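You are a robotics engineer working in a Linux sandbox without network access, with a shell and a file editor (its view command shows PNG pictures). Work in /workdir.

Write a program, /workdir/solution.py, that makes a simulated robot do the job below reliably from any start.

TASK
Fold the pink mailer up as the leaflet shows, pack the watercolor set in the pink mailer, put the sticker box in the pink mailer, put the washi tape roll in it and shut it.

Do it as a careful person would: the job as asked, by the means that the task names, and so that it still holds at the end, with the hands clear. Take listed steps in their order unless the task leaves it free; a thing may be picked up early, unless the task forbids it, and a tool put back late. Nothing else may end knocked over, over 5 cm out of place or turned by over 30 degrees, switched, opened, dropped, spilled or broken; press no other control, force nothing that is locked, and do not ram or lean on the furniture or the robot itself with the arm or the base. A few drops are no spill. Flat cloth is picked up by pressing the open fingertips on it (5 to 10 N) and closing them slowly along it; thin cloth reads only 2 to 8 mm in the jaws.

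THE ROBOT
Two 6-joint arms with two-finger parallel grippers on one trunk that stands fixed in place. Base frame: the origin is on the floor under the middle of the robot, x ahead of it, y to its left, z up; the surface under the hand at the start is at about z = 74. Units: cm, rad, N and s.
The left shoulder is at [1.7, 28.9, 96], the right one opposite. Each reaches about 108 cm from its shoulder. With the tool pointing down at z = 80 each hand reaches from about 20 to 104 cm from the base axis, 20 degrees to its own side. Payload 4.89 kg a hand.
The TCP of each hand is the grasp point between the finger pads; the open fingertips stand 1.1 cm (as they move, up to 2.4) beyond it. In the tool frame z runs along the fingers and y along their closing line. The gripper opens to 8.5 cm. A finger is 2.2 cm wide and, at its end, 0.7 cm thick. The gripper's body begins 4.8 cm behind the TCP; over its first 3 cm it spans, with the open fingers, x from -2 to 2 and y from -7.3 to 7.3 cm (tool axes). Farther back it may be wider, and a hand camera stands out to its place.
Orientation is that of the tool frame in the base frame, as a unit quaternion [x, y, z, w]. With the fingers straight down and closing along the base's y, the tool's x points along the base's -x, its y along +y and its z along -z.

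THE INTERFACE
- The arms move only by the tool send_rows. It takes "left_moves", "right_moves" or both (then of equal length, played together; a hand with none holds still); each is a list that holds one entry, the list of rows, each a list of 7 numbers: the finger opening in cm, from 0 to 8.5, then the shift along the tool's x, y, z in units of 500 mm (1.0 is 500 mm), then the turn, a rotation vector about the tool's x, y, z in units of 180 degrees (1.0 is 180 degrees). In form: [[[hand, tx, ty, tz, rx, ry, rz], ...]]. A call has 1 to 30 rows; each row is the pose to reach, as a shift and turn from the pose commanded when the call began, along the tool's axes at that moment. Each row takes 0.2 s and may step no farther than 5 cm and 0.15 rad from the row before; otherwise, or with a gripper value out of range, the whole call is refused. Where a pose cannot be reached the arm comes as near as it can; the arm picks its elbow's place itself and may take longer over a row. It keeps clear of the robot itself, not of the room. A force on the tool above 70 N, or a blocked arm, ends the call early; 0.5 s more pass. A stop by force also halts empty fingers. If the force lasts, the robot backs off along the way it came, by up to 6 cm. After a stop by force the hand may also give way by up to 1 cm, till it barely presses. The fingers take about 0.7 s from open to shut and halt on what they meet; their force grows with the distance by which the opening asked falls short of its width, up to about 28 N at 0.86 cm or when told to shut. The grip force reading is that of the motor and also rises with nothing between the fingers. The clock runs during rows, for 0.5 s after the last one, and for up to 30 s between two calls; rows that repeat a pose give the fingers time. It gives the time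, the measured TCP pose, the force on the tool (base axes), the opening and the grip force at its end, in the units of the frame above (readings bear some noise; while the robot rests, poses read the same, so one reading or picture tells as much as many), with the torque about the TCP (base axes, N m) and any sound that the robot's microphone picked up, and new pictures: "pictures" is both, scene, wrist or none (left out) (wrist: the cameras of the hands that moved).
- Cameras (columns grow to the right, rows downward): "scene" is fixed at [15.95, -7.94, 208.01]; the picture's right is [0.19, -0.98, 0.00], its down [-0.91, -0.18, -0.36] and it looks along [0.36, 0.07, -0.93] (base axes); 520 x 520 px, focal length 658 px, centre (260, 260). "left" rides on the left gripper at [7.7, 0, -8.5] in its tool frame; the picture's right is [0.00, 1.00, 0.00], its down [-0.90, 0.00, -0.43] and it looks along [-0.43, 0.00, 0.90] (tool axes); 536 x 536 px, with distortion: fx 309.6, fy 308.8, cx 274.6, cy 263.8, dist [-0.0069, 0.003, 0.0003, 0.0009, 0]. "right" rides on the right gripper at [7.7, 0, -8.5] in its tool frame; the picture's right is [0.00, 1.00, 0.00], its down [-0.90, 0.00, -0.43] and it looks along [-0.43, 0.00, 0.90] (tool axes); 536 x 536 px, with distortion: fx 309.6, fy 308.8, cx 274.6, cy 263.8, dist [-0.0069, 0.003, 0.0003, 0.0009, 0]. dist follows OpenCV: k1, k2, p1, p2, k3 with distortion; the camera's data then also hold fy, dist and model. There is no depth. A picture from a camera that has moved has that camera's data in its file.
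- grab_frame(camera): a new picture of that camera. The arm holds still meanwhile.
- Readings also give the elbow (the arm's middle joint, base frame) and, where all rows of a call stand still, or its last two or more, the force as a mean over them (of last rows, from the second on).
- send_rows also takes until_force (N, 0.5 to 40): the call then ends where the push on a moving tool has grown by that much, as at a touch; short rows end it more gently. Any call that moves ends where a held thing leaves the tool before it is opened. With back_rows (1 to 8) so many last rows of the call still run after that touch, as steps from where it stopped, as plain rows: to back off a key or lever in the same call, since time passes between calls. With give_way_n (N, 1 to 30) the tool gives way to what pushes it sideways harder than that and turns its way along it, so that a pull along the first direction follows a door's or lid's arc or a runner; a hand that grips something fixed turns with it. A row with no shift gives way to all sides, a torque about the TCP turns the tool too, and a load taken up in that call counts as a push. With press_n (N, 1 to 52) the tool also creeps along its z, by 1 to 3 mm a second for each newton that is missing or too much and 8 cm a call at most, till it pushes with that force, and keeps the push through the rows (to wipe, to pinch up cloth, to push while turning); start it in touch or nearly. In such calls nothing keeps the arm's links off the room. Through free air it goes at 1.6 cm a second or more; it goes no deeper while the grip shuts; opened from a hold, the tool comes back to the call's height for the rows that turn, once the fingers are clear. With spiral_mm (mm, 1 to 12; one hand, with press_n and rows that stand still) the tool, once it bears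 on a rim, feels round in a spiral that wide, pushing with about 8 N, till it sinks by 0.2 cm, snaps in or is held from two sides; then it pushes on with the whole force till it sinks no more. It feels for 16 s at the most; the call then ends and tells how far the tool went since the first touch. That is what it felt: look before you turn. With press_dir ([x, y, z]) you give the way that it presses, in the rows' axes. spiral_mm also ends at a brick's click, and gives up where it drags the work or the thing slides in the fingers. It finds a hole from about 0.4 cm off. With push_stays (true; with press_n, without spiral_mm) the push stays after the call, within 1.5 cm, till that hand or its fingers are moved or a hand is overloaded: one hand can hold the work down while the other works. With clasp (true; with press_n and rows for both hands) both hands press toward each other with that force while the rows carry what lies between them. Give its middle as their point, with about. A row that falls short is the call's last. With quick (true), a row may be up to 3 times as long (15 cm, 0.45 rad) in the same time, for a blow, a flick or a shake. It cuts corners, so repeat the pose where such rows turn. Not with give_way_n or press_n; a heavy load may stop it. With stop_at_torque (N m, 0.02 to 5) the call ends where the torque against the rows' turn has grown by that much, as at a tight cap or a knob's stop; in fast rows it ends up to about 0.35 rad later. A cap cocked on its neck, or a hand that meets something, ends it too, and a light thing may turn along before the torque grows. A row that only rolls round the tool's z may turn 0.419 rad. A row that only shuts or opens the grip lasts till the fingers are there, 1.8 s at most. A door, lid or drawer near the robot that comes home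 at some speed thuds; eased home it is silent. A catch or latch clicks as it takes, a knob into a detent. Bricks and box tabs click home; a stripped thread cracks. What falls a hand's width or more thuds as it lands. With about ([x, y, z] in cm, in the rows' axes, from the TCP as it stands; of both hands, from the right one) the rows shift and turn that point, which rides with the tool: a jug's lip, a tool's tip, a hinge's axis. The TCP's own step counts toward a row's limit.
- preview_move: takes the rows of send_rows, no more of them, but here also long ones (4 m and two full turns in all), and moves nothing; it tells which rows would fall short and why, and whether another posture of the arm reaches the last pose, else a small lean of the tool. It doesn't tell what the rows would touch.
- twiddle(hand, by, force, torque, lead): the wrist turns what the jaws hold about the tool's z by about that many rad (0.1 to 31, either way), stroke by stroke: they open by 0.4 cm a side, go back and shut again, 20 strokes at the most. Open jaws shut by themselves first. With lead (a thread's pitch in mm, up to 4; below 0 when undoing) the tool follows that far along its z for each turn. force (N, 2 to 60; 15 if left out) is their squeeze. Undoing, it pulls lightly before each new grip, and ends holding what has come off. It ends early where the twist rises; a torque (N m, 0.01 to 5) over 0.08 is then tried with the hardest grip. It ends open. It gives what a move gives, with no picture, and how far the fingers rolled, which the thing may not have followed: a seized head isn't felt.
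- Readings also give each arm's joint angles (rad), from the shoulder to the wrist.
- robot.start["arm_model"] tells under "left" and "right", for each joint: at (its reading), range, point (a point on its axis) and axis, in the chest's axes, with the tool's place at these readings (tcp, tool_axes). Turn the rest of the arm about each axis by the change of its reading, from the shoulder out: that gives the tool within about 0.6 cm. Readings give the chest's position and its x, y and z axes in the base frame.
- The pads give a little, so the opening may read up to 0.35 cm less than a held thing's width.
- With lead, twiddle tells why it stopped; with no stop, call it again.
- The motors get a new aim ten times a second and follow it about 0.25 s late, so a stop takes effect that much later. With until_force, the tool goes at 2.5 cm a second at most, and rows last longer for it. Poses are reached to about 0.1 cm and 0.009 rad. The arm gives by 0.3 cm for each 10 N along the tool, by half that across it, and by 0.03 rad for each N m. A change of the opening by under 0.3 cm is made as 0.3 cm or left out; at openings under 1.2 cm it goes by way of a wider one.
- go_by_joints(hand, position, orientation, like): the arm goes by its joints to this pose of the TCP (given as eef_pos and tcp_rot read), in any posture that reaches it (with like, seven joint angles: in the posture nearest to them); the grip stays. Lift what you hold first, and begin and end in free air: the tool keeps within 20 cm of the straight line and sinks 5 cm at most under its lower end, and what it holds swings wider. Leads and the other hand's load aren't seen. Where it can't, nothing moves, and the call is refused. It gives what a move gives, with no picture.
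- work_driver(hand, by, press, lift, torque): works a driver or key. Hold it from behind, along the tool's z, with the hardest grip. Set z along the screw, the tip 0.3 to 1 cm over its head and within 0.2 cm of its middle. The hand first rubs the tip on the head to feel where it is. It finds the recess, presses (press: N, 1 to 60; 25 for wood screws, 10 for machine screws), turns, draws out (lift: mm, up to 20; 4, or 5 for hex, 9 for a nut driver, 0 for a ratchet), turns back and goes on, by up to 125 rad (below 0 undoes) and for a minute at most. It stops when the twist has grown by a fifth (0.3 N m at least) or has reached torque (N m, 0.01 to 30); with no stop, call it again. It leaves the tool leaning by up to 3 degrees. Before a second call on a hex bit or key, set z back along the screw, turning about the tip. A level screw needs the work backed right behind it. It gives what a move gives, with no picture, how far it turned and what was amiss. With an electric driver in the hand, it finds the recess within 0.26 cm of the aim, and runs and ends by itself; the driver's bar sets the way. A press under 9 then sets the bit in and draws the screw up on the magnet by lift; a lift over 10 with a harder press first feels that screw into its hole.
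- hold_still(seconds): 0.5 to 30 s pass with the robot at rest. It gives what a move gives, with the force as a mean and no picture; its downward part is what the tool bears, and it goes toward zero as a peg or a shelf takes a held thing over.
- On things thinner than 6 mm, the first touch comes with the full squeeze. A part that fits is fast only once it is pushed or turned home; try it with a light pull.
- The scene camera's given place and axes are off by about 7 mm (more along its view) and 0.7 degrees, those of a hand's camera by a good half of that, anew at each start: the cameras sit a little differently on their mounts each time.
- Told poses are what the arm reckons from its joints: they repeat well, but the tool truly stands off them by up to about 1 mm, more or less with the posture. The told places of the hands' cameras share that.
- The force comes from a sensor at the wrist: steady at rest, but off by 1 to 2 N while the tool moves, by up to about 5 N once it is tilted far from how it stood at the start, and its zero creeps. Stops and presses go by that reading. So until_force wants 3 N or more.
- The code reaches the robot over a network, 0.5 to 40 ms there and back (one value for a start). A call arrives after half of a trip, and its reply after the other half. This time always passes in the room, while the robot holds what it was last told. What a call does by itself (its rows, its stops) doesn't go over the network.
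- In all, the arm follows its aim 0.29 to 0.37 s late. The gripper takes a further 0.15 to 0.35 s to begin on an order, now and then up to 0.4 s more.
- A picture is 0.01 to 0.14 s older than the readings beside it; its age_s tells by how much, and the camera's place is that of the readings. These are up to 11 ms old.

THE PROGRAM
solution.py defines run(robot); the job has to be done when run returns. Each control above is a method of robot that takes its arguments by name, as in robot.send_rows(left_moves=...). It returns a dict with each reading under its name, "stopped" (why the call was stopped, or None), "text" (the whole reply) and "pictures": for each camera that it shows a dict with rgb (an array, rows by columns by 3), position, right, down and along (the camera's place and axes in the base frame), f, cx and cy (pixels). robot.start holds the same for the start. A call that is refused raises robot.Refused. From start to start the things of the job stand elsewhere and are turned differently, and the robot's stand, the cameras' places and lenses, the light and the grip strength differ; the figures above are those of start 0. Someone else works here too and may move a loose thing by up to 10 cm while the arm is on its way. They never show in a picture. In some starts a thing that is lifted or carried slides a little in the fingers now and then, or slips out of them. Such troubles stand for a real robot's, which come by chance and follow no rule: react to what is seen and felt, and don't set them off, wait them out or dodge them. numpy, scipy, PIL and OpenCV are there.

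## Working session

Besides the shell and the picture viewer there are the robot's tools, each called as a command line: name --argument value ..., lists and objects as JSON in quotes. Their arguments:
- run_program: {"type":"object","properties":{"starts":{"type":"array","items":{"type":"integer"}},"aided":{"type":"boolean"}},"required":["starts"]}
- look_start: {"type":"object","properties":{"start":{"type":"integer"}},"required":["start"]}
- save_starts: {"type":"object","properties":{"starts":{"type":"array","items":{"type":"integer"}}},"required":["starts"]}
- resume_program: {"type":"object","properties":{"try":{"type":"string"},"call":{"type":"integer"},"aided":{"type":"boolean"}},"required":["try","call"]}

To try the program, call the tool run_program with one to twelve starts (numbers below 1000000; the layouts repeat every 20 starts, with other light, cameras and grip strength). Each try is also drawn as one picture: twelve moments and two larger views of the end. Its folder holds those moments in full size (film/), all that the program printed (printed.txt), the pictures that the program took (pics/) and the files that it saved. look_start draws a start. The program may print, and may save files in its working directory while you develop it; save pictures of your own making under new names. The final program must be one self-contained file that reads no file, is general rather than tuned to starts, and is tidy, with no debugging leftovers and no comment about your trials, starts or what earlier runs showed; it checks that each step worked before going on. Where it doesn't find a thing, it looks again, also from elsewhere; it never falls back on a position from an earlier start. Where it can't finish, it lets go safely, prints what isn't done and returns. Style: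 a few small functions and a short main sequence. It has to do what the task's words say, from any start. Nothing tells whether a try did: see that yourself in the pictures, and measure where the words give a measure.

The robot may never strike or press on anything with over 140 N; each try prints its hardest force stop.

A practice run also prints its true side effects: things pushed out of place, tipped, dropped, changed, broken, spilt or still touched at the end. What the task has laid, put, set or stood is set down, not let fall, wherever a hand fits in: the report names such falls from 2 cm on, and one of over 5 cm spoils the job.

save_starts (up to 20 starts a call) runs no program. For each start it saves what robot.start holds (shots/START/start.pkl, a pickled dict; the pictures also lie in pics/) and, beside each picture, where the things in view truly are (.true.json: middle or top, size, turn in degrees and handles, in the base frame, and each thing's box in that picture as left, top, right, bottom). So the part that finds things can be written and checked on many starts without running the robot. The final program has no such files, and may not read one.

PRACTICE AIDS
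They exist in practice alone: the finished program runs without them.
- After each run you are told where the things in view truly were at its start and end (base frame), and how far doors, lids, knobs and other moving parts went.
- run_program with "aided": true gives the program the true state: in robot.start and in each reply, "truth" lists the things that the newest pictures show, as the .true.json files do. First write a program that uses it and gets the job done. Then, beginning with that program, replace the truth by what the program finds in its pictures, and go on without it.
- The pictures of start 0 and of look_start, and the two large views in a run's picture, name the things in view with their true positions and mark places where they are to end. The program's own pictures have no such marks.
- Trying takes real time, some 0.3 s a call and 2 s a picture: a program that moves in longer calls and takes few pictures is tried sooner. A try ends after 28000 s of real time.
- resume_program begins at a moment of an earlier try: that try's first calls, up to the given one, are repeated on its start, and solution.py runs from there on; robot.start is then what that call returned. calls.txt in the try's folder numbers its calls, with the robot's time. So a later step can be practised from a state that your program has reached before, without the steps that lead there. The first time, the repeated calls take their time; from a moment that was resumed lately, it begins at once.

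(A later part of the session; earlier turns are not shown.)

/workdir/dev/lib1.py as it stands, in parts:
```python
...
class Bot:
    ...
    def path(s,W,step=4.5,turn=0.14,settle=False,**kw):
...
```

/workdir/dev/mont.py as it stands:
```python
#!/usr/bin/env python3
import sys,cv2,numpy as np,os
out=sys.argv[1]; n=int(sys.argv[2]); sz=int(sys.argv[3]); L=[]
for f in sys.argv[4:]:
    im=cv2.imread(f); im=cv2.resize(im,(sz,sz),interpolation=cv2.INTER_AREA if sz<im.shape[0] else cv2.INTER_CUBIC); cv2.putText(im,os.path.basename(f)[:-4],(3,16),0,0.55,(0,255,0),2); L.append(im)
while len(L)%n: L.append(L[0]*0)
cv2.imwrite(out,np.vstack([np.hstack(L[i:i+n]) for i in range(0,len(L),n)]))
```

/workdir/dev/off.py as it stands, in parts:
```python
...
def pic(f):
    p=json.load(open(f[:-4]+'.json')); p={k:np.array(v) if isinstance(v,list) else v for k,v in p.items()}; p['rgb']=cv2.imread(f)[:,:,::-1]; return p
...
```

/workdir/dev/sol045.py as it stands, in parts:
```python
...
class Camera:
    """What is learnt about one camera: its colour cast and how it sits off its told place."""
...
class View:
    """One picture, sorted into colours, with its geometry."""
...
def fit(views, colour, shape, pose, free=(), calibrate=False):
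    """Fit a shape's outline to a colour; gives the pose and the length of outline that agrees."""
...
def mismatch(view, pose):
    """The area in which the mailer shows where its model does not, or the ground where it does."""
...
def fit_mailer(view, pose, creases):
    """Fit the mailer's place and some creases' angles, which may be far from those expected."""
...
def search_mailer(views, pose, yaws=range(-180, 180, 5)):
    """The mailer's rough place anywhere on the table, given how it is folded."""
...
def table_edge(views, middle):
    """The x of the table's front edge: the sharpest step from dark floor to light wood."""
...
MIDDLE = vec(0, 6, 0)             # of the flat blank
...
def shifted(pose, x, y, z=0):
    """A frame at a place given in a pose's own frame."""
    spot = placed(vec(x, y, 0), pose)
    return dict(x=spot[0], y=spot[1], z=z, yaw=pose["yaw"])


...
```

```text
truly, at the start (base frame, cm): pink mailer middle [61.7, -9.4, 74.1], turned 61.0 degrees; watercolor set middle [56.9, 21.4, 74.8], turned -118.0 degrees; pink mailer inside top [61.4, -9.2, 74.3], turned 61.0 degrees; sticker box middle [74.6, -34.4, 74.8], turned -120.0 degrees; washi tape roll middle [56.0, -36.9, 74.8], turned 115.0 degrees; pink mailer right back ear middle [59.4, 4.5, 74.1], turned to 0.0 degrees (shut 90.0, open 0.0); pink mailer right wall top middle [69.3, 4.4, 74.1], turned to 0.0 degrees (shut 90.0, open 0.0); pink mailer right inner wall middle [71.0, 7.4, 74.1], turned to 0.0 degrees (shut 90.0, open 0.0); pink mailer right outer wall middle [67.6, 1.2, 74.1], turned to -0.0 degrees (shut 90.0, open 0.0); pink mailer right lid wing middle [51.1, 8.0, 74.1], turned to 0.0 degrees (shut 90.0, open 0.0); pink mailer right front ear middle [74.7, -4.0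, 74.1], turned to -0.0 degrees (shut 90.0, open 0.0); pink mailer back wall middle [53.9, -5.1, 74.1], turned to -0.0 degrees (shut 90.0, open 0.0); pink mailer lid middle [46.3, -0.8, 74.1], turned to -0.0 degrees (shut 90.0, open 0.0); pink mailer left inner wall middle [52.4, -26.2, 74.1], turned to 0.0 degrees (shut 90.0, open 0.0); pink mailer front wall middle [69.5, -13.7, 74.1], turned to 0.0 degrees (shut 90.0, open 0.0); pink mailer left wall top middle [54.1, -23.1, 74.1], turned to 0.0 degrees (shut 90.0, open 0.0)
truly, at the end (base frame, cm): pink mailer middle [54.3, -0.4, 74.1], turned -90.0 degrees; watercolor set middle [57.2, -0.4, 75.1], turned -90.0 degrees; pink mailer inside top [54.7, -0.4, 74.3], turned -90.0 degrees; pink mailer left wall top middle [54.3, 8.1, 80.7], turned to 88.8 degrees (shut 90.0, open 0.0); pink mailer right wall top middle [54.3, -8.9, 80.7], turned to 88.6 degrees (shut 90.0, open 0.0); cup lid middle [56.2, 34.0, 75.1], turned 90.0 degrees; cup lid middle [48.0, 34.0, 75.1], turned 90.0 degrees; pink mailer left outer wall middle [54.3, 8.5, 77.4], turned to 89.6 degrees (shut 90.0, open 0.0); pink mailer right outer wall middle [54.3, -9.2, 77.4], turned to 89.6 degrees (shut 90.0, open 0.0); pink mailer right lid wing middle [54.4, -8.1, 78.0], turned to 90.1 degrees (shut 90.0, open 0.0); pink mailer left lid wing middle [54.4, 7.3, 78.0], turned to 91.0 degrees (shut 90.0, open 0.0); pink mailer left inner wall middle [54.3, 7.8, 77.5], turned to 90.6 degrees (shut 90.0, open 0.0); pink mailer right inner wall middle [54.3, -8.5, 77.5], turned to 90.8 degrees (shut 90.0, open 0.0); pink mailer left front ear middle [51.1, 8.1, 77.3], turned to 89.7 degrees (shut 90.0, open 0.0); pink mailer right front ear middle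 [51.1, -8.9, 77.3], turned to 89.5 degrees (shut 90.0, open 0.0); cup lid middle [64.4, 34.0, 75.1], turned 90.0 degrees
truly, parts that move: pink mailer right back ear turns from 90 (shut) to 0 (open) degrees: 0 at the start, -14.8 to 154.9 on the way, 89.5 at the end; pink mailer right wall top turns from 90 (shut) to 0 (open) degrees: 0 at the start, 0 to 99 on the way, 88.6 at the end; pink mailer right inner wall turns from 90 (shut) to 0 (open) degrees: 0 at the start, 0 to 110.7 on the way, 90.8 at the end; pink mailer right outer wall turns from 90 (shut) to 0 (open) degrees: -0 at the start, -0.1 to 90.4 on the way, 89.6 at the end; pink mailer right lid wing turns from 90 (shut) to 0 (open) degrees: 0 at the start, 0 to 156 on the way, 90.1 at the end; pink mailer right front ear turns from 90 (shut) to 0 (open) degrees: -0 at the start, -27.9 to 163.5 on the way, 89.5 at the end; pink mailer back wall turns from 90 (shut) to 0 (open) degrees: -0 at the start, -0.5 to 144.6 on the way, 91 at the end; pink mailer lid turns from 90 (shut) to 0 (open) degrees: -0 at the start, -39.9 to 91.5 on the way, 91.4 at the end
trouble: the watercolor set slipped from the fingers

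start 101: the program ran to its end; ended at 740 s after 322 calls; force stops 0; side effects: none; picture: runs/045_start101/film.png
truly, at the start (base frame, cm): pink mailer middle [78.4, -8.5, 74.1], turned 65.0 degrees; watercolor set middle [70.2, 29.5, 74.8], turned 27.0 degrees; pink mailer inside top [78.0, -8.4, 74.3], turned 65.0 degrees; sticker box middle [57.1, -18.6, 74.8], turned 172.0 degrees; washi tape roll middle [69.0, -36.5, 74.8], turned 78.0 degrees; pink mailer tuck flap middle [54.8, 2.5, 74.1], turned to -0.0 degrees (shut 90.0, open 0.0); pink mailer right lid wing middle [66.6, 8.1, 74.1], turned to 0.0 degrees (shut 90.0, open 0.0); pink mailer lid middle [62.4, -1.1, 74.1], turned to -0.0 degrees (shut 90.0, open 0.0); cup lid middle [58.0, 39.0, 75.1], turned 90.0 degrees; pink mailer left inner wall middle [70.3, -25.9, 74.1], turned to 0.0 degrees (shut 90.0, open 0.0); pink mailer right back ear middle [75.1, 5.1, 74.1], turned to 0.0 degrees (shut 90.0, open 0.0); cup lid middle [66.2, 39.0, 75.1], turned 90.0 degrees; pink mailer left wall top middle [71.8, -22.7, 74.1], turned to 0.0 degrees (shut 90.0, open 0.0); pink mailer left back ear middle [65.8, -14.8, 74.1], turned to 0.0 degrees (shut 90.0, open 0.0); pink mailer back wall middle [70.3, -4.8, 74.1], turned to -0.0 degrees (shut 90.0, open 0.0); pink mailer left lid wing middle [58.1, -10.2, 74.1], turned to 0.0 degrees (shut 90.0, open 0.0)
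truly, at the end (base frame, cm): pink mailer middle [58.6, -0.7, 74.1], turned -93.0 degrees; watercolor set middle [61.5, -0.9, 75.1], turned 87.0 degrees; pink mailer inside top [59.0, -0.7, 74.3], turned -93.0 degrees; pink mailer right wall top middle [58.1, -9.2, 80.7], turned to 88.6 degrees (shut 90.0, open 0.0); pink mailer left wall top middle [59.1, 7.8, 80.7], turned to 88.8 degrees (shut 90.0, open 0.0); pink mailer right outer wall middle [58.1, -9.5, 77.4], turned to 89.6 degrees (shut 90.0, open 0.0); pink mailer left outer wall middle [59.1, 8.2, 77.4], turned to 89.6 degrees (shut 90.0, open 0.0); pink mailer left lid wing middle [59.2, 7.1, 78.0], turned to 89.1 degrees (shut 90.0, open 0.0); pink mailer right lid wing middle [58.3, -8.3, 78.0], turned to 91.0 degrees (shut 90.0, open 0.0); pink mailer left front ear middle [55.9, 8.0, 77.3], turned to 89.5 degrees (shut 90.0, open 0.0); pink mailer right inner wall middle [58.1, -8.8, 77.5], turned to 90.8 degrees (shut 90.0, open 0.0); pink mailer left inner wall middle [59.1, 7.5, 77.5], turned to 90.6 degrees (shut 90.0, open 0.0); pink mailer right front ear middle [54.9, -9.0, 77.3], turned to 89.5 degrees (shut 90.0, open 0.0); pink mailer lid middle [58.6, -0.7, 80.4], turned to 91.3 degrees (shut 90.0, open 0.0); cup lid middle [74.4, 39.0, 75.1], turned 90.0 degrees; pink mailer back wall middle [64.2, -1.0, 77.4], turned to 91.1 degrees (shut 90.0, open 0.0)
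truly, parts that move: pink mailer tuck flap turns from 90 (shut) to 0 (open) degrees: -0 at the start, -0 to 121.9 on the way, 88.3 at the end; pink mailer right lid wing turns from 90 (shut) to 0 (open) degrees: 0 at the start, 0 to 157.4 on the way, 91 at the end; pink mailer lid turns from 90 (shut) to 0 (open) degrees: -0 at the start, -38.1 to 91.3 on the way, 91.3 at the end; pink mailer left inner wall turns from 90 (shut) to 0 (open) degrees: 0 at the start, 0 to 106.2 on the way, 90.6 at the end; pink mailer right back ear turns from 90 (shut) to 0 (open) degrees: 0 at the start, -14.9 to 159 on the way, 89.5 at the end; pink mailer left wall top turns from 90 (shut) to 0 (open) degrees: 0 at the start, 0 to 90 on the way, 88.8 at the end; pink mailer left back ear turns from 90 (shut) to 0 (open) degrees: 0 at the start, -22.8 to 156.6 on the way, 89.5 at the end; pink mailer back wall turns from 90 (shut) to 0 (open) degrees: -0 at the start, -0.5 to 144.7 on the way, 91.1 at the end

start 100: the program ran to its end; ended at 710 s after 310 calls; force stops 0; side effects: none; picture: runs/045_start100/film.png
truly, at the start (base frame, cm): pink mailer middle [56.3, -13.3, 74.1], turned -38.0 degrees; watercolor set middle [58.4, 28.4, 74.8], turned -145.0 degrees; pink mailer inside top [56.5, -13.0, 74.3], turned -38.0 degrees; sticker box middle [55.5, -38.6, 74.8], turned -89.0 degrees; washi tape roll middle [81.9, -33.1, 74.8], turned 149.0 degrees; pink mailer left lid wing middle [59.2, 6.8, 74.1], turned to 0.0 degrees (shut 90.0, open 0.0); pink mailer right front ear middle [59.6, -27.0, 74.1], turned to -0.0 degrees (shut 90.0, open 0.0); pink mailer left back ear middle [53.0, 0.4, 74.1], turned to 0.0 degrees (shut 90.0, open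 0.0); pink mailer front wall middle [50.8, -20.3, 74.1], turned to 0.0 degrees (shut 90.0, open 0.0); pink mailer tuck flap middle [72.3, 7.2, 74.1], turned to -0.0 degrees (shut 90.0, open 0.0); pink mailer lid middle [67.2, 0.6, 74.1], turned to -0.0 degrees (shut 90.0, open 0.0); pink mailer back wall middle [61.8, -6.3, 74.1], turned to -0.0 degrees (shut 90.0, open 0.0); pink mailer right outer wall middle [65.8, -20.8, 74.1], turned to -0.0 degrees (shut 90.0, open 0.0); pink mailer left wall top middle [43.9, -3.7, 74.1], turned to -0.0 degrees (shut 90.0, open 0.0); pink mailer left inner wall middle [41.2, -1.5, 74.1], turned to -0.0 degrees (shut 90.0, open 0.0); pink mailer left outer wall middle [46.8, -5.9, 74.1], turned to -0.0 degrees (shut 90.0, open 0.0)
truly, at the end (base frame, cm): pink mailer middle [54.6, -0.6, 74.1], turned -96.0 degrees; watercolor set middle [57.5, -1.0, 75.1], turned -96.0 degrees; pink mailer inside top [55.0, -0.6, 74.3], turned -96.0 degrees; pink mailer left wall top middle [55.5, 7.9, 80.7], turned to 88.0 degrees (shut 90.0, open 0.0); pink mailer right wall top middle [53.7, -9.1, 80.7], turned to 88.8 degrees (shut 90.0, open 0.0); pink mailer left outer wall middle [55.5, 8.2, 77.4], turned to 89.6 degrees (shut 90.0, open 0.0); pink mailer right outer wall middle [53.7, -9.4, 77.4], turned to 89.6 degrees (shut 90.0, open 0.0); pink mailer left front ear middle [52.3, 8.2, 77.3], turned to 89.5 degrees (shut 90.0, open 0.0); pink mailer right lid wing middle [53.9, -8.2, 78.0], turned to 90.5 degrees (shut 90.0, open 0.0); pink mailer left lid wing middle [55.5, 7.0, 78.0], turned to 90.8 degrees (shut 90.0, open 0.0); pink mailer left inner wall middle [55.5, 7.5, 77.5], turned to 91.4 degrees (shut 90.0, open 0.0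); pink mailer right inner wall middle [53.8, -8.7, 77.5], turned to 90.6 degrees (shut 90.0, open 0.0); pink mailer right front ear middle [50.6, -8.7, 77.3], turned to 89.5 degrees (shut 90.0, open 0.0); cup lid middle [56.2, 39.0, 75.1], turned 90.0 degrees; cup lid middle [48.0, 39.0, 75.1], turned 90.0 degrees; cup lid middle [64.4, 39.0, 75.1], turned 90.0 degrees
truly, parts that move: pink mailer left lid wing turns from 90 (shut) to 0 (open) degrees: 0 at the start, 0 to 157.3 on the way, 90.8 at the end; pink mailer right front ear turns from 90 (shut) to 0 (open) degrees: -0 at the start, -25.5 to 162.2 on the way, 89.5 at the end; pink mailer left back ear turns from 90 (shut) to 0 (open) degrees: 0 at the start, -22.4 to 157.3 on the way, 89.5 at the end; pink mailer front wall turns from 90 (shut) to 0 (open) degrees: 0 at the start, -0.6 to 145.6 on the way, 89.4 at the end; pink mailer tuck flap turns from 90 (shut) to 0 (open) degrees: -0 at the start, -0 to 121.9 on the way, 88.2 at the end; pink mailer lid turns from 90 (shut) to 0 (open) degrees: -0 at the start, -37.4 to 91.5 on the way, 91.4 at the end; pink mailer back wall turns from 90 (shut) to 0 (open) degrees: -0 at the start, -0.6 to 144.5 on the way, 91 at the end; pink mailer right outer wall turns from 90 (shut) to 0 (open) degrees: -0 at the start, -0.1 to 90.4 on the way, 89.6 at the end
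trouble: the watercolor set is not well in the hand

start 103: the program ran to its end; ended at 742 s after 330 calls; force stops 0; side effects: none; picture: runs/045_start103/film.png
truly, at the start (base frame, cm): pink mailer middle [59.8, 6.1, 74.1], turned -14.0 degrees; watercolor set middle [44.7, 28.9, 74.8], turned 177.0 degrees; pink mailer inside top [59.9, 6.5, 74.3], turned -14.0 degrees; sticker box middle [44.8, -18.1, 74.8], turned 157.0 degrees; washi tape roll middle [62.0, -17.5, 74.8], turned -7.0 degrees; pink mailer left lid wing middle [54.4, 25.8, 74.1], turned to 0.0 degrees (shut 90.0, open 0.0); pink mailer left back ear middle [51.4, 17.4, 74.1], turned to 0.0 degrees (shut 90.0, open 0.0); pink mailer lid middle [64.2, 23.2, 74.1], turned to -0.0 degrees (shut 90.0, open 0.0); pink mailer tuck flap middle [66.3, 31.3, 74.1], turned to -0.0 degrees (shut 90.0, open 0.0); pink mailer back wall middle [62.0, 14.8, 74.1], turned to -0.0 degrees (shut 90.0, open 0.0); cup lid middle [56.2, 44.0, 75.1], turned 90.0 degrees; cup lid middle [48.0, 44.0, 75.1], turned 90.0 degrees; pink mailer left outer wall middle [48.1, 9.2, 74.1], turned to -0.0 degrees (shut 90.0, open 0.0); pink mailer left wall top middle [44.6, 10.1, 74.1], turned to -0.0 degrees (shut 90.0, open 0.0); cup lid middle [64.4, 44.0, 75.1], turned 90.0 degrees; pink mailer left inner wall middle [41.2, 10.9, 74.1], turned to -0.0 degrees (shut 90.0, open 0.0)
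truly, at the end (base frame, cm): pink mailer middle [54.4, -1.9, 74.1], turned -91.0 degrees; watercolor set middle [57.4, -2.0, 75.1], turned 89.0 degrees; pink mailer inside top [54.8, -1.9, 74.3], turned -91.0 degrees; pink mailer left wall top middle [54.6, 6.6, 80.7], turned to 89.6 degrees (shut 90.0, open 0.0); pink mailer right wall top middle [54.3, -10.4, 80.7], turned to 87.4 degrees (shut 90.0, open 0.0); pink mailer left outer wall middle [54.6, 6.9, 77.4], turned to 89.6 degrees (shut 90.0, open 0.0); pink mailer right outer wall middle [54.3, -10.8, 77.4], turned to 89.6 degrees (shut 90.0, open 0.0); pink mailer left lid wing middle [54.7, 5.8, 78.0], turned to 90.2 degrees (shut 90.0, open 0.0); pink mailer left inner wall middle [54.6, 6.2, 77.5], turned to 89.8 degrees (shut 90.0, open 0.0); pink mailer right lid wing middle [54.5, -9.7, 78.0], turned to 89.1 degrees (shut 90.0, open 0.0); pink mailer left front ear middle [51.4, 6.6, 77.3], turned to 89.6 degrees (shut 90.0, open 0.0); pink mailer right inner wall middle [54.3, -10.1, 77.5], turned to 91.9 degrees (shut 90.0, open 0.0); pink mailer right front ear middle [51.2, -10.4, 77.3], turned to 89.5 degrees (shut 90.0, open 0.0); pink mailer lid middle [54.5, -1.9, 80.4], turned to 91.4 degrees (shut 90.0, open 0.0); cup lid middle [56.2, 44.0, 75.1], turned 90.0 degrees; cup lid middle [48.0, 44.0, 75.1], turned 90.0 degrees
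truly, parts that move: pink mailer left lid wing turns from 90 (shut) to 0 (open) degrees: 0 at the start, 0 to 156.2 on the way, 90.2 at the end; pink mailer left back ear turns from 90 (shut) to 0 (open) degrees: 0 at the start, -22.7 to 157.5 on the way, 89.5 at the end; pink mailer lid turns from 90 (shut) to 0 (open) degrees: -0 at the start, -38.8 to 91.5 on the way, 91.4 at the end; pink mailer tuck flap turns from 90 (shut) to 0 (open) degrees: -0 at the start, -0 to 122.2 on the way, 88.1 at the end; pink mailer back wall turns from 90 (shut) to 0 (open) degrees: -0 at the start, -0.5 to 144.6 on the way, 90.9 at the end; pink mailer left outer wall turns from 90 (shut) to 0 (open) degrees: -0 at the start, -0 to 90.5 on the way, 89.6 at the end; pink mailer left wall top turns from 90 (shut) to 0 (open) degrees: -0 at the start, -0 to 90.9 on the way, 89.6 at the end; pink mailer left inner wall turns from 90 (shut) to 0 (open) degrees: -0 at the start, -0 to 110.6 on the way, 89.8 at the end

start 105: the program ran to its end; ended at 706 s after 304 calls; force stops 0; side effects: none; picture: runs/045_start105/film.png
truly, at the start (base frame, cm): pink mailer middle [66.9, 2.8, 74.1], turned -161.0 degrees; watercolor set middle [56.9, 22.5, 74.8], turned 165.0 degrees; pink mailer inside top [67.0, 2.5, 74.3], turned -161.0 degrees; sticker box middle [56.7, -29.8, 74.8], turned 173.0 degrees; washi tape roll middle [68.6, -36.1, 74.8], turned 133.0 degrees; pink mailer front wall middle [64.0, 11.2, 74.1], turned to 0.0 degrees (shut 90.0, open 0.0); cup lid middle [58.0, 34.0, 75.1], turned 90.0 degrees; pink mailer right front ear middle [53.7, 7.6, 74.1], turned to -0.0 degrees (shut 90.0, open 0.0); cup lid middle [66.2, 34.0, 75.1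], turned 90.0 degrees; pink mailer left front ear middle [74.5, 14.7, 74.1], turned to -0.0 degrees (shut 90.0, open 0.0); cup lid middle [74.4, 34.0, 75.1], turned 90.0 degrees; poaching cup middle [58.0, 42.5, 75.8], turned -90.0 degrees; pink mailer right outer wall middle [55.5, -1.1, 74.1], turned to -0.0 degrees (shut 90.0, open 0.0); poaching cup middle [66.2, 42.5, 75.8], turned -90.0 degrees; pink mailer left outer wall middle [78.4, 6.8, 74.1], turned to -0.0 degrees (shut 90.0, open 0.0); pink mailer right wall top middle [52.1, -2.2, 74.1], turned to -0.0 degrees (shut 90.0, open 0.0)
truly, at the end (base frame, cm): pink mailer middle [58.0, 0.0, 74.1], turned -89.0 degrees; watercolor set middle [60.9, 0.1, 75.1], turned 91.0 degrees; pink mailer inside top [58.4, 0.0, 74.3], turned -89.0 degrees; pink mailer left wall top middle [57.8, 8.5, 80.7], turned to 88.1 degrees (shut 90.0, open 0.0); pink mailer right wall top middle [58.2, -8.6, 80.7], turned to 89.3 degrees (shut 90.0, open 0.0); cup lid middle [58.0, 34.0, 75.1], turned 90.0 degrees; pink mailer left outer wall middle [57.8, 8.8, 77.4], turned to 89.6 degrees (shut 90.0, open 0.0); pink mailer right outer wall middle [58.2, -8.9, 77.4], turned to 89.6 degrees (shut 90.0, open 0.0); pink mailer left lid wing middle [57.9, 7.7, 78.0], turned to 90.0 degrees (shut 90.0, open 0.0); pink mailer left inner wall middle [57.8, 8.1, 77.5], turned to 91.2 degrees (shut 90.0, open 0.0); cup lid middle [66.2, 34.0, 75.1], turned 90.0 degrees; pink mailer right lid wing middle [58.3, -7.7, 78.0], turned to 90.9 degrees (shut 90.0, open 0.0); pink mailer left front ear middle [54.6, 8.4, 77.3], turned to 89.8 degrees (shut 90.0, open 0.0); pink mailer right inner wall middle [58.2, -8.2, 77.5], turned to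 90.0 degrees (shut 90.0, open 0.0); poaching cup middle [58.0, 42.5, 75.8], turned -90.0 degrees; cup lid middle [74.4, 34.0, 75.1], turned 90.0 degrees
truly, parts that move: pink mailer front wall turns from 90 (shut) to 0 (open) degrees: 0 at the start, -0.6 to 146.7 on the way, 89.4 at the end; pink mailer right front ear turns from 90 (shut) to 0 (open) degrees: -0 at the start, -27.9 to 160 on the way, 89.5 at the end; pink mailer left front ear turns from 90 (shut) to 0 (open) degrees: -0 at the start, -27.9 to 162.8 on the way, 89.8 at the end; pink mailer right outer wall turns from 90 (shut) to 0 (open) degrees: -0 at the start, -0 to 90.4 on the way, 89.6 at the end; pink mailer left outer wall turns from 90 (shut) to 0 (open) degrees: -0 at the start, -0 to 90.5 on the way, 89.6 at the end; pink mailer right wall top turns from 90 (shut) to 0 (open) degrees: -0 at the start, -0 to 99.2 on the way, 89.3 at the end; pink mailer right lid wing turns from 90 (shut) to 0 (open) degrees: 0 at the start, 0 to 157.3 on the way, 90.9 at the end; pink mailer tuck flap turns from 90 (shut) to 0 (open) degrees: -0 at the start, -0 to 125.7 on the way, 88.2 at the end

start 109: the program ran to its end; ended at 699 s after 288 calls; force stops 0; side effects: none; picture: runs/045_start109/film.png
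truly, at the start (base frame, cm): pink mailer middle [68.9, -8.2, 74.1], turned -105.0 degrees; watercolor set middle [70.6, 19.9, 74.8], turned -17.0 degrees; pink mailer inside top [69.3, -8.3, 74.3], turned -105.0 degrees; sticker box middle [75.4, -45.4, 74.8], turned -168.0 degrees; washi tape roll middle [64.5, -47.8, 74.8], turned -145.0 degrees; pink mailer right inner wall middle [63.9, -26.8, 74.1], turned to 0.0 degrees (shut 90.0, open 0.0); pink mailer left front ear middle [63.3, 4.7, 74.1], turned to -0.0 degrees (shut 90.0, open 0.0); pink mailer right wall top middle [64.9, -23.4, 74.1], turned to 0.0 degrees (shut 90.0, open 0.0); pink mailer front wall middle [60.3, -5.9, 74.1], turned to 0.0 degrees (shut 90.0, open 0.0); pink mailer left outer wall middle [72.0, 3.5, 74.1], turned to -0.0 degrees (shut 90.0, open 0.0); pink mailer left wall top middle [72.9, 7.0, 74.1], turned to 0.0 degrees (shut 90.0, open 0.0); pink mailer right outer wall middle [65.8, -19.9, 74.1], turned to -0.0 degrees (shut 90.0, open 0.0); pink mailer left inner wall middle [73.8, 10.4, 74.1], turned to 0.0 degrees (shut 90.0, open 0.0); cup lid middle [58.0, 29.0, 75.1], turned 90.0 degrees; pink mailer right front ear middle [57.6, -16.6, 74.1], turned to -0.0 degrees (shut 90.0, open 0.0); cup lid middle [66.2, 29.0, 75.1], turned 90.0 degrees
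truly, at the end (base frame, cm): pink mailer middle [58.1, -6.4, 74.1], turned -91.0 degrees; watercolor set middle [61.0, -6.5, 75.1], turned -90.0 degrees; pink mailer inside top [58.5, -6.4, 74.3], turned -91.0 degrees; pink mailer left wall top middle [58.2, 2.1, 80.7], turned to 88.3 degrees (shut 90.0, open 0.0); pink mailer right wall top middle [58.0, -15.0, 80.7], turned to 89.6 degrees (shut 90.0, open 0.0); pink mailer left outer wall middle [58.2, 2.4, 77.4], turned to 89.6 degrees (shut 90.0, open 0.0); pink mailer right outer wall middle [58.0, -15.3, 77.4], turned to 89.6 degrees (shut 90.0, open 0.0); pink mailer right lid wing middle [58.2, -14.2, 78.0], turned to 89.3 degrees (shut 90.0, open 0.0); pink mailer left lid wing middle [58.3, 1.3, 78.0], turned to 89.7 degrees (shut 90.0, open 0.0); pink mailer left inner wall middle [58.2, 1.7, 77.5], turned to 91.1 degrees (shut 90.0, open 0.0); pink mailer right inner wall middle [58.0, -14.6, 77.5], turned to 89.8 degrees (shut 90.0, open 0.0); cup lid middle [66.2, 29.0, 75.1], turned 90.0 degrees; pink mailer lid middle [58.1, -6.4, 80.4], turned to 91.4 degrees (shut 90.0, open 0.0); cup lid middle [74.4, 29.0, 75.1], turned 90.0 degrees; poaching cup middle [66.2, 37.5, 75.8], turned -90.0 degrees; pink mailer back wall middle [63.7, -6.5, 77.4], turned to 91.0 degrees (shut 90.0, open 0.0)
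truly, parts that move: pink mailer right inner wall turns from 90 (shut) to 0 (open) degrees: 0 at the start, 0 to 110 on the way, 89.8 at the end; pink mailer left front ear turns from 90 (shut) to 0 (open) degrees: -0 at the start, -25.7 to 160 on the way, 89.5 at the end; pink mailer right wall top turns from 90 (shut) to 0 (open) degrees: 0 at the start, 0 to 98.9 on the way, 89.6 at the end; pink mailer front wall turns from 90 (shut) to 0 (open) degrees: 0 at the start, -0.8 to 145.7 on the way, 89.4 at the end; pink mailer left outer wall turns from 90 (shut) to 0 (open) degrees: -0 at the start, -0 to 90.5 on the way, 89.6 at the end; pink mailer left wall top turns from 90 (shut) to 0 (open) degrees: 0 at the start, 0 to 89.5 on the way, 88.3 at the end; pink mailer right outer wall turns from 90 (shut) to 0 (open) degrees: -0 at the start, -0.1 to 90.4 on the way, 89.6 at the end; pink mailer left inner wall turns from 90 (shut) to 0 (open) degrees: 0 at the start, 0 to 110.8 on the way, 91.1 at the end

start 112: the program ran to its end; ended at 687 s after 284 calls; force stops 0; side effects: none; picture: runs/045_start112/film.png
truly, at the start (base frame, cm): pink mailer middle [68.5, -5.0, 74.1], turned 5.0 degrees; watercolor set middle [72.7, 34.7, 74.8], turned 57.0 degrees; pink mailer inside top [68.5, -4.6, 74.3], turned 5.0 degrees; sticker box middle [73.7, -25.3, 74.8], turned -167.0 degrees; washi tape roll middle [58.9, -32.1, 74.8], turned -127.0 degrees; pink mailer left lid wing middle [56.9, 11.7, 74.1], turned to 0.0 degrees (shut 90.0, open 0.0); pink mailer tuck flap middle [66.3, 20.9, 74.1], turned to -0.0 degrees (shut 90.0, open 0.0); pink mailer left back ear middle [56.8, 2.8, 74.1], turned to 0.0 degrees (shut 90.0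, open 0.0); pink mailer lid middle [67.0, 12.5, 74.1], turned to -0.0 degrees (shut 90.0, open 0.0); pink mailer back wall middle [67.7, 3.8, 74.1], turned to -0.0 degrees (shut 90.0, open 0.0); pink mailer left front ear middle [58.3, -14.7, 74.1], turned to -0.0 degrees (shut 90.0, open 0.0); pink mailer left outer wall middle [56.4, -6.1, 74.1], turned to -0.0 degrees (shut 90.0, open 0.0); pink mailer left wall top middle [52.9, -6.4, 74.1], turned to -0.0 degrees (shut 90.0, open 0.0); pink mailer left inner wall middle [49.4, -6.7, 74.1], turned to -0.0 degrees (shut 90.0, open 0.0); pink mailer right lid wing middle [77.1, 13.4, 74.1], turned to 0.0 degrees (shut 90.0, open 0.0); pink mailer front wall middle [69.3, -13.9, 74.1], turned to 0.0 degrees (shut 90.0, open 0.0)
truly, at the end (base frame, cm): pink mailer middle [58.3, 3.4, 74.1], turned -92.0 degrees; watercolor set middle [61.2, 3.2, 75.1], turned 88.0 degrees; pink mailer inside top [58.7, 3.3, 74.3], turned -92.0 degrees; pink mailer left wall top middle [58.6, 11.9, 80.7], turned to 88.0 degrees (shut 90.0, open 0.0); pink mailer right wall top middle [58.0, -5.2, 80.7], turned to 87.7 degrees (shut 90.0, open 0.0); pink mailer left outer wall middle [58.6, 12.2, 77.4], turned to 89.6 degrees (shut 90.0, open 0.0); pink mailer left lid wing middle [58.7, 11.1, 78.0], turned to 90.0 degrees (shut 90.0, open 0.0); pink mailer right outer wall middle [58.0, -5.5, 77.4], turned to 89.6 degrees (shut 90.0, open 0.0); pink mailer left inner wall middle [58.6, 11.5, 77.5], turned to 91.4 degrees (shut 90.0, open 0.0); pink mailer right lid wing middle [58.2, -4.4, 78.0], turned to 89.1 degrees (shut 90.0, open 0.0); pink mailer left front ear middle [55.4, 12.0, 77.3], turned to 89.5 degrees (shut 90.0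, open 0.0); pink mailer right inner wall middle [58.0, -4.8, 77.5], turned to 91.6 degrees (shut 90.0, open 0.0); pink mailer lid middle [58.4, 3.4, 80.4], turned to 91.4 degrees (shut 90.0, open 0.0); cup lid middle [74.4, 44.0, 75.1], turned 90.0 degrees; pink mailer front wall middle [52.6, 3.6, 77.4], turned to 89.4 degrees (shut 90.0, open 0.0); pink mailer tuck flap middle [52.9, 3.5, 77.3], turned to 88.2 degrees (shut 90.0, open 0.0)
truly, parts that move: pink mailer left lid wing turns from 90 (shut) to 0 (open) degrees: 0 at the start, 0 to 155.6 on the way, 90 at the end; pink mailer tuck flap turns from 90 (shut) to 0 (open) degrees: -0 at the start, -0 to 121.3 on the way, 88.2 at the end; pink mailer left back ear turns from 90 (shut) to 0 (open) degrees: 0 at the start, -22.6 to 159.1 on the way, 89.5 at the end; pink mailer lid turns from 90 (shut) to 0 (open) degrees: -0 at the start, -38.1 to 91.5 on the way, 91.4 at the end; pink mailer back wall turns from 90 (shut) to 0 (open) degrees: -0 at the start, -0.4 to 144.6 on the way, 90.9 at the end; pink mailer left front ear turns from 90 (shut) to 0 (open) degrees: -0 at the start, -27.2 to 160.3 on the way, 89.5 at the end; pink mailer left outer wall turns from 90 (shut) to 0 (open) degrees: -0 at the start, -0 to 90.4 on the way, 89.6 at the end; pink mailer left wall top turns from 90 (shut) to 0 (open) degrees: -0 at the start, -0 to 89.1 on the way, 88 at the end

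start 117: the program ran to its end; ended at 541 s after 269 calls; force stops 0; side effects: none; picture: runs/045_start117/film.png
truly, at the start (base frame, cm): pink mailer middle [58.0, 2.8, 74.1], turned -40.0 degrees; watercolor set middle [56.1, 35.1, 74.8], turned -8.0 degrees; pink mailer inside top [58.2, 3.1, 74.3], turned -40.0 degrees; sticker box middle [51.4, -25.4, 74.8], turned 105.0 degrees; washi tape roll middle [60.5, -26.4, 74.8], turned -161.0 degrees; pink mailer right front ear middle [60.8, -11.0, 74.1], turned to -0.0 degrees (shut 90.0, open 0.0); pink mailer left back ear middle [55.2, 16.6, 74.1], turned to 0.0 degrees (shut 90.0, open 0.0); pink mailer left outer wall middle [48.7, 10.6, 74.1], turned to -0.0 degrees (shut 90.0, open 0.0); pink mailer left wall top middle [46.0, 12.9, 74.1], turned to 0.0 degrees (shut 90.0, open 0.0); pink mailer left lid wing middle [61.6, 22.8, 74.1], turned to 0.0 degrees (shut 90.0, open 0.0); pink mailer left inner wall middle [43.3, 15.2, 74.1], turned to 0.0 degrees (shut 90.0, open 0.0); pink mailer back wall middle [63.7, 9.6, 74.1], turned to -0.0 degrees (shut 90.0, open 0.0); pink mailer front wall middle [52.3, -4.0, 74.1], turned to 0.0 degrees (shut 90.0, open 0.0); pink mailer lid middle [69.3, 16.3, 74.1], turned to -0.0 degrees (shut 90.0, open 0.0); pink mailer left front ear middle [43.9, 3.2, 74.1], turned to -0.0 degrees (shut 90.0, open 0.0); pink mailer right wall top middle [70.0, -7.3, 74.1], turned to 0.0 degrees (shut 90.0, open 0.0)
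truly, at the end (base frame, cm): pink mailer middle [54.1, 4.2, 74.1], turned -90.0 degrees; watercolor set middle [53.2, 19.8, 74.8], turned -88.0 degrees; pink mailer inside top [54.5, 4.2, 74.3], turned -90.0 degrees; sticker box middle [51.4, -25.4, 74.8], turned 105.0 degrees; washi tape roll middle [60.5, -26.4, 74.8], turned -161.0 degrees; pink mailer left lid wing middle [61.3, 14.4, 86.0], turned to -0.0 degrees (shut 90.0, open 0.0); pink mailer right lid wing middle [61.3, -5.8, 86.0], turned to 0.0 degrees (shut 90.0, open 0.0); pink mailer left wall top middle [54.1, 12.8, 80.7], turned to 89.2 degrees (shut 90.0, open 0.0); pink mailer right wall top middle [54.1, -4.3, 80.7], turned to 88.4 degrees (shut 90.0, open 0.0); pink mailer tuck flap middle [63.5, 4.3, 94.0], turned to 1.0 degrees (shut 90.0, open 0.0); pink mailer left outer wall middle [54.1, 13.1, 77.4], turned to 89.6 degrees (shut 90.0, open 0.0); pink mailer right outer wall middle [54.1, -4.6, 77.4], turned to 89.6 degrees (shut 90.0, open 0.0); pink mailer left inner wall middle [54.1, 12.4, 77.5], turned to 90.2 degrees (shut 90.0, open 0.0); pink mailer left front ear middle [51.0, 12.7, 77.2], turned to 89.5 degrees (shut 90.0, open 0.0); cup lid middle [56.2, 44.0, 75.1], turned 90.0 degrees; pink mailer lid middle [61.3, 4.3, 85.9], turned to -15.2 degrees (shut 90.0, open 0.0)
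truly, parts that move: pink mailer right front ear turns from 90 (shut) to 0 (open) degrees: -0 at the start, -27.6 to 159.7 on the way, 89.5 at the end; pink mailer left back ear turns from 90 (shut) to 0 (open) degrees: 0 at the start, -22.8 to 159.3 on the way, 89.5 at the end; pink mailer left outer wall turns from 90 (shut) to 0 (open) degrees: -0 at the start, -0 to 90.4 on the way, 89.6 at the end; pink mailer left wall top turns from 90 (shut) to 0 (open) degrees: 0 at the start, 0 to 90.5 on the way, 89.2 at the end; pink mailer left lid wing turns from 90 (shut) to 0 (open) degrees: 0 at the start, 0 to 0 on the way, -0 at the end; pink mailer left inner wall turns from 90 (shut) to 0 (open) degrees: 0 at the start, 0 to 107.5 on the way, 90.2 at the end; pink mailer back wall turns from 90 (shut) to 0 (open) degrees: -0 at the start, -0.7 to 144.7 on the way, 89.5 at the end; pink mailer front wall turns from 90 (shut) to 0 (open) degrees: 0 at the start, -0.9 to 146.3 on the way, 90.6 at the end
trouble: the watercolor set slipped from the fingers
trouble: the fingers met something beside the watercolor set
trouble: the fingers met something beside the watercolor set
trouble: the fingers met something beside the watercolor set
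trouble: the fingers met something beside the watercolor set
trouble: the fingers met something beside the watercolor set
Gave up, as the watercolor set does not get into the mailer. Not done: packing the watercolor set, packing the sticker box, packing the washi tape roll, shutting the mailer

start 119: the program ran to its end; ended at 640 s after 282 calls; force stops 0; side effects: none; picture: runs/045_start119/film.png
truly, at the start (base frame, cm): pink mailer middle [49.4, -9.3, 74.1], turned -88.0 degrees; watercolor set middle [46.8, 24.5, 74.8], turned -11.0 degrees; pink mailer inside top [49.8, -9.2, 74.3], turned -88.0 degrees; sticker box middle [50.3, -38.3, 74.8], turned -24.0 degrees; washi tape roll middle [67.7, -37.2, 74.8], turned -51.0 degrees; pink mailer left lid wing middle [66.8, 1.3, 74.1], turned to 0.0 degrees (shut 90.0, open 0.0); pink mailer left back ear middle [57.9, 2.0, 74.1], turned to 0.0 degrees (shut 90.0, open 0.0); pink mailer lid middle [67.1, -8.8, 74.1], turned to -0.0 degrees (shut 90.0, open 0.0); pink mailer left wall top middle [49.0, 6.4, 74.1], turned to 0.0 degrees (shut 90.0, open 0.0); pink mailer left outer wall middle [49.1, 2.8, 74.1], turned to -0.0 degrees (shut 90.0, open 0.0); pink mailer back wall middle [58.3, -9.0, 74.1], turned to -0.0 degrees (shut 90.0, open 0.0); pink mailer left inner wall middle [48.9, 10.0, 74.1], turned to 0.0 degrees (shut 90.0, open 0.0); pink mailer tuck flap middle [75.4, -8.5, 74.1], turned to -0.0 degrees (shut 90.0, open 0.0); pink mailer right inner wall middle [49.9, -28.5, 74.1], turned to 0.0 degrees (shut 90.0, open 0.0); pink mailer right lid wing middle [67.3, -18.9, 74.1], turned to 0.0 degrees (shut 90.0, open 0.0); pink mailer left front ear middle [40.4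, 1.5, 74.1], turned to -0.0 degrees (shut 90.0, open 0.0)
truly, at the end (base frame, cm): pink mailer middle [54.5, -6.3, 74.1], turned -90.0 degrees; watercolor set middle [57.4, -6.3, 75.1], turned -90.0 degrees; pink mailer inside top [54.9, -6.3, 74.3], turned -90.0 degrees; pink mailer left wall top middle [54.5, 2.3, 80.7], turned to 87.1 degrees (shut 90.0, open 0.0); pink mailer right wall top middle [54.4, -14.8, 80.7], turned to 89.7 degrees (shut 90.0, open 0.0); pink mailer left outer wall middle [54.5, 2.6, 77.4], turned to 89.6 degrees (shut 90.0, open 0.0); pink mailer right outer wall middle [54.4, -15.1, 77.4], turned to 89.6 degrees (shut 90.0, open 0.0); pink mailer left lid wing middle [54.7, 1.5, 78.0], turned to 89.2 degrees (shut 90.0, open 0.0); pink mailer right lid wing middle [54.6, -14.0, 78.0], turned to 89.4 degrees (shut 90.0, open 0.0); pink mailer left inner wall middle [54.5, 1.9, 77.5], turned to 92.3 degrees (shut 90.0, open 0.0); pink mailer right inner wall middle [54.4, -14.4, 77.5], turned to 89.7 degrees (shut 90.0, open 0.0); pink mailer right front ear middle [51.3, -14.7, 77.3], turned to 89.5 degrees (shut 90.0, open 0.0); cup lid middle [56.2, 34.0, 75.1], turned 90.0 degrees; cup lid middle [48.0, 34.0, 75.1], turned 90.0 degrees; cup lid middle [64.4, 34.0, 75.1], turned 90.0 degrees; pink mailer lid middle [54.5, -6.3, 80.4], turned to 91.4 degrees (shut 90.0, open 0.0)
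truly, parts that move: pink mailer left lid wing turns from 90 (shut) to 0 (open) degrees: 0 at the start, 0 to 154.6 on the way, 89.2 at the end; pink mailer left back ear turns from 90 (shut) to 0 (open) degrees: 0 at the start, -23.6 to 158.5 on the way, 89.5 at the end; pink mailer lid turns from 90 (shut) to 0 (open) degrees: -0 at the start, -38.3 to 91.5 on the way, 91.4 at the end; pink mailer left wall top turns from 90 (shut) to 0 (open) degrees: 0 at the start, 0 to 88.4 on the way, 87.1 at the end; pink mailer left outer wall turns from 90 (shut) to 0 (open) degrees: -0 at the start, -0 to 90.5 on the way, 89.6 at the end; pink mailer back wall turns from 90 (shut) to 0 (open) degrees: -0 at the start, -0.5 to 145 on the way, 91 at the end; pink mailer left inner wall turns from 90 (shut) to 0 (open) degrees: 0 at the start, 0 to 110.2 on the way, 92.3 at the end; pink mailer tuck flap turns from 90 (shut) to 0 (open) degrees: -0 at the start, -0 to 122 on the way, 88.2 at the end
```

```bash
cd /workdir
cp solution.py dev/sol045.py; ls runs/045_start126 runs/045_start126/pics runs/045_start126/film; cat runs/045_start126/calls.txt | cut -c1-160 | sed -n 36,122p
```

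```text
runs/045_start126:
calls.txt
film
film.png
pics
printed.txt
solution.py

runs/045_start126/film:
00_0s.png
01_20s.png
02_34s.png
03_53s.png
04_72s.png
05_95s.png
06_106s.png
07_130s.png
08_158s.png
09_191s.png
10_227s.png
11_261s.png

runs/045_start126/pics:
000_left.json
000_left.png
000_right.json
000_right.png
000_scene.json
000_scene.png
003_left.json
003_left.png
006_left.json
006_left.png
009_left.json
009_left.png
012_right.json
012_right.png
015_right.json
015_right.png
018_right.json
018_right.png
020_scene.json
020_scene.png
023_right.json
023_right.png
028_left.json
028_left.png
030_left.json
030_left.png
037_left.json
037_left.png
049_right.json
049_right.png
053_left.json
053_left.png
054_right.json
054_right.png
069_right.json
069_right.png
073_left.json
073_left.png
074_right.json
074_right.png
087_right.json
087_right.png
107_right.json
107_right.png
111_left.json
111_left.png
132_right.json
132_right.png
137_left.json
137_left.png
141_right.json
141_right.png
36 60.9 s send_rows
37 63.1 s send_rows
38 65.6 s send_rows
39 65.6 s grab_frame
40 68.6 s send_rows
41 71.7 s send_rows
42 71.8 s grab_frame
43 71.8 s grab_frame
44 73.6 s send_rows
45 75.1 s send_rows
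46 81.8 s send_rows
47 88.4 s send_rows
48 95.1 s send_rows
49 98.8 s send_rows
50 100.4 s send_rows
51 103.9 s send_rows
52 106.4 s send_rows
53 106.4 s grab_frame
54 109.4 s send_rows
55 112.9 s send_rows
56 112.9 s grab_frame
57 113.0 s grab_frame
58 114.8 s send_rows
59 116.2 s send_rows
60 122.9 s send_rows
61 129.6 s send_rows
62 136.3 s send_rows
63 140.1 s send_rows
64 141.8 s send_rows
65 144.1 s send_rows
66 146.5 s send_rows
67 146.5 s grab_frame
68 149.3 s send_rows
69 152.3 s send_rows
70 154.2 s send_rows
71 156.1 s send_rows
72 157.5 s send_rows
73 160.2 s send_rows
74 162.0 s send_rows
75 167.5 s send_rows
76 169.9 s send_rows
77 180.5 s hold_still
78 185.0 s send_rows
79 187.3 s send_rows
80 191.0 s send_rows
81 193.5 s send_rows
82 193.5 s grab_frame
83 196.9 s send_rows
84 198.4 s send_rows
85 200.9 s send_rows
86 200.9 s grab_frame
87 204.3 s send_rows
88 207.3 s send_rows
89 209.2 s send_rows
90 211.1 s send_rows
91 212.5 s send_rows
92 215.2 s send_rows
93 217.1 s send_rows
94 218.1 s send_rows
95 219.0 s send_rows
96 220.4 s send_rows
97 222.5 s send_rows
98 223.3 s send_rows
99 224.8 s send_rows
100 226.7 s send_rows
101 229.6 s send_rows
102 230.8 s send_rows
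103 233.3 s send_rows
104 233.3 s grab_frame
105 236.6 s send_rows
106 241.1 s send_rows
107 242.9 s send_rows
108 243.0 s grab_frame
109 245.2 s send_rows
110 246.7 s send_rows
111 248.8 s send_rows
112 248.8 s grab_frame
113 251.3 s send_rows
114 253.0 s send_rows
115 253.9 s send_rows
116 255.3 s send_rows
117 256.2 s send_rows
118 257.1 s send_rows
119 258.5 s send_rows
120 259.4 s send_rows
121 260.9 s send_rows
```

View /workdir/runs/045_start126/film.png

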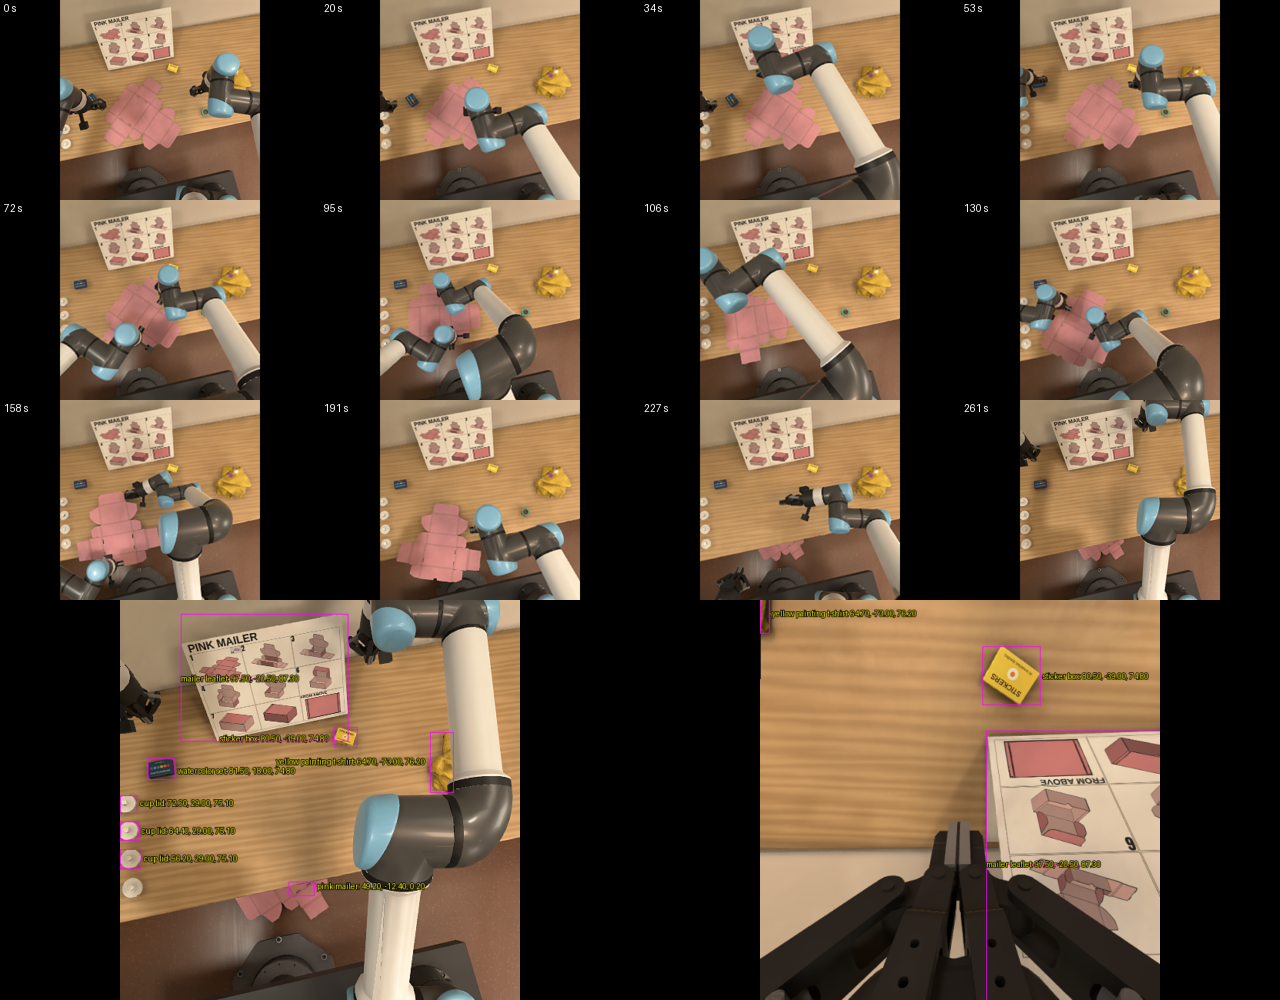

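```bash
cd /workdir/dev; R=../runs/045_start126; python3 mont.py ../v/m.png 3 520 $R/pics/087_right.png $R/film/08_158s.png $R/film/09_191s.png $R/pics/107_right.png $R/pics/111_left.png ../runs/045_start106/pics/087_right.png; python3 - <<'E'
exec(open('off.py').read())
for run in ('045_start126','045_start106'):
    R='/workdir/runs/'+run+'/pics/'
    F=sorted(glob.glob(R+'*.png')); P={os.path.basename(f)[:-4]:pic(f) for f in F[:24]}
    C={n:Camera(P['000_'+n]) for n in ('left','right','scene')}
    V=[View(C[k[4:]],p) for k,p in list(P.items())[3:10]]
    m=search_mailer(V,{}); m,a=fit(V,'pink',mailer_faces,m,calibrate=True)
    print(run,m,a,table_edge(V,shifted(m,*MIDDLE)['y']),[c.error for c in C.values()])
    for k,p in list(P.items())[14:]:
        v=View(C[k[4:]],p); q=search_mailer([v],{}); q,a=fit_mailer(v,q,()); print(k,{x:round(float(y),2) for x,y in q.items()},round(a),round(mismatch(v,q)))
E
```

```text
045_start126 {'x': np.float64(59.12511857081621), 'y': np.float64(-10.876967446075154), 'yaw': np.float64(134.1745375330248)} 756.0 39.5779529064813 [array([-0.14, -0.14,  0.36, -0.46, -0.07,  0.15]), array([ 0.45, -0.07, -0.32, -0.26, -0.  ,  0.47]), array([ 3.09,  0.32,  1.24,  0.14, -0.72, -0.02])]
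049_right {'x': 59.22, 'y': -10.87, 'yaw': 134.38} 101 2
053_left {'x': 59.04, 'y': -10.89, 'yaw': 133.96} 70 1
054_right {'x': 59.08, 'y': -10.87, 'yaw': 134.47} 68 1
069_right {'x': 55.66, 'y': 5.98, 'yaw': -180.0} 124 1
073_left {'x': 55.65, 'y': 5.91, 'yaw': -180.03} 78 1
074_right {'x': 55.54, 'y': 5.9, 'yaw': -179.85} 64 1
087_right {'x': 41.85, 'y': 0.42, 'yaw': -91.15} 124 0
107_right {'x': 35.38, 'y': 1.1, 'yaw': -107.78} 60 13
111_left {'x': 35.43, 'y': 0.96, 'yaw': -107.85} 55 23
132_right {'x': 88.0, 'y': -5.0, 'yaw': -180.0} 0 6
045_start106 {'x': np.float64(59.16404010983091), 'y': np.float64(-10.874230960814485), 'yaw': np.float64(134.18402497469606)} 790.4000000000001 39.64958117283763 [array([ 0.1 ,  0.05,  0.48, -0.61, -0.26,  0.11]), array([-0.37, -0.25,  0.  , -0.49, -0.08,  0.32]), array([ 0.83, -0.27,  1.02, -0.28, -1.34, -0.29])]
049_right {'x': 59.26, 'y': -10.84, 'yaw': 134.38} 104 3
053_left {'x': 59.11, 'y': -10.83, 'yaw': 134.08} 68 1
054_right {'x': 59.12, 'y': -10.85, 'yaw': 134.44} 64 1
069_right {'x': 55.83, 'y': 5.96, 'yaw': -180.05} 123 3
073_left {'x': 55.86, 'y': 5.72, 'yaw': -180.0} 78 1
074_right {'x': 55.52, 'y': 5.92, 'yaw': -179.7} 60 1
087_right {'x': 41.92, 'y': 0.51, 'yaw': -91.27} 124 1
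107_right {'x': 41.43, 'y': 0.58, 'yaw': -92.11} 63 129
120_right {'x': 55.05, 'y': 7.62, 'yaw': 145.7} 14 298
139_right {'x': 49.37, 'y': 1.7, 'yaw': -66.53} 15 378
```

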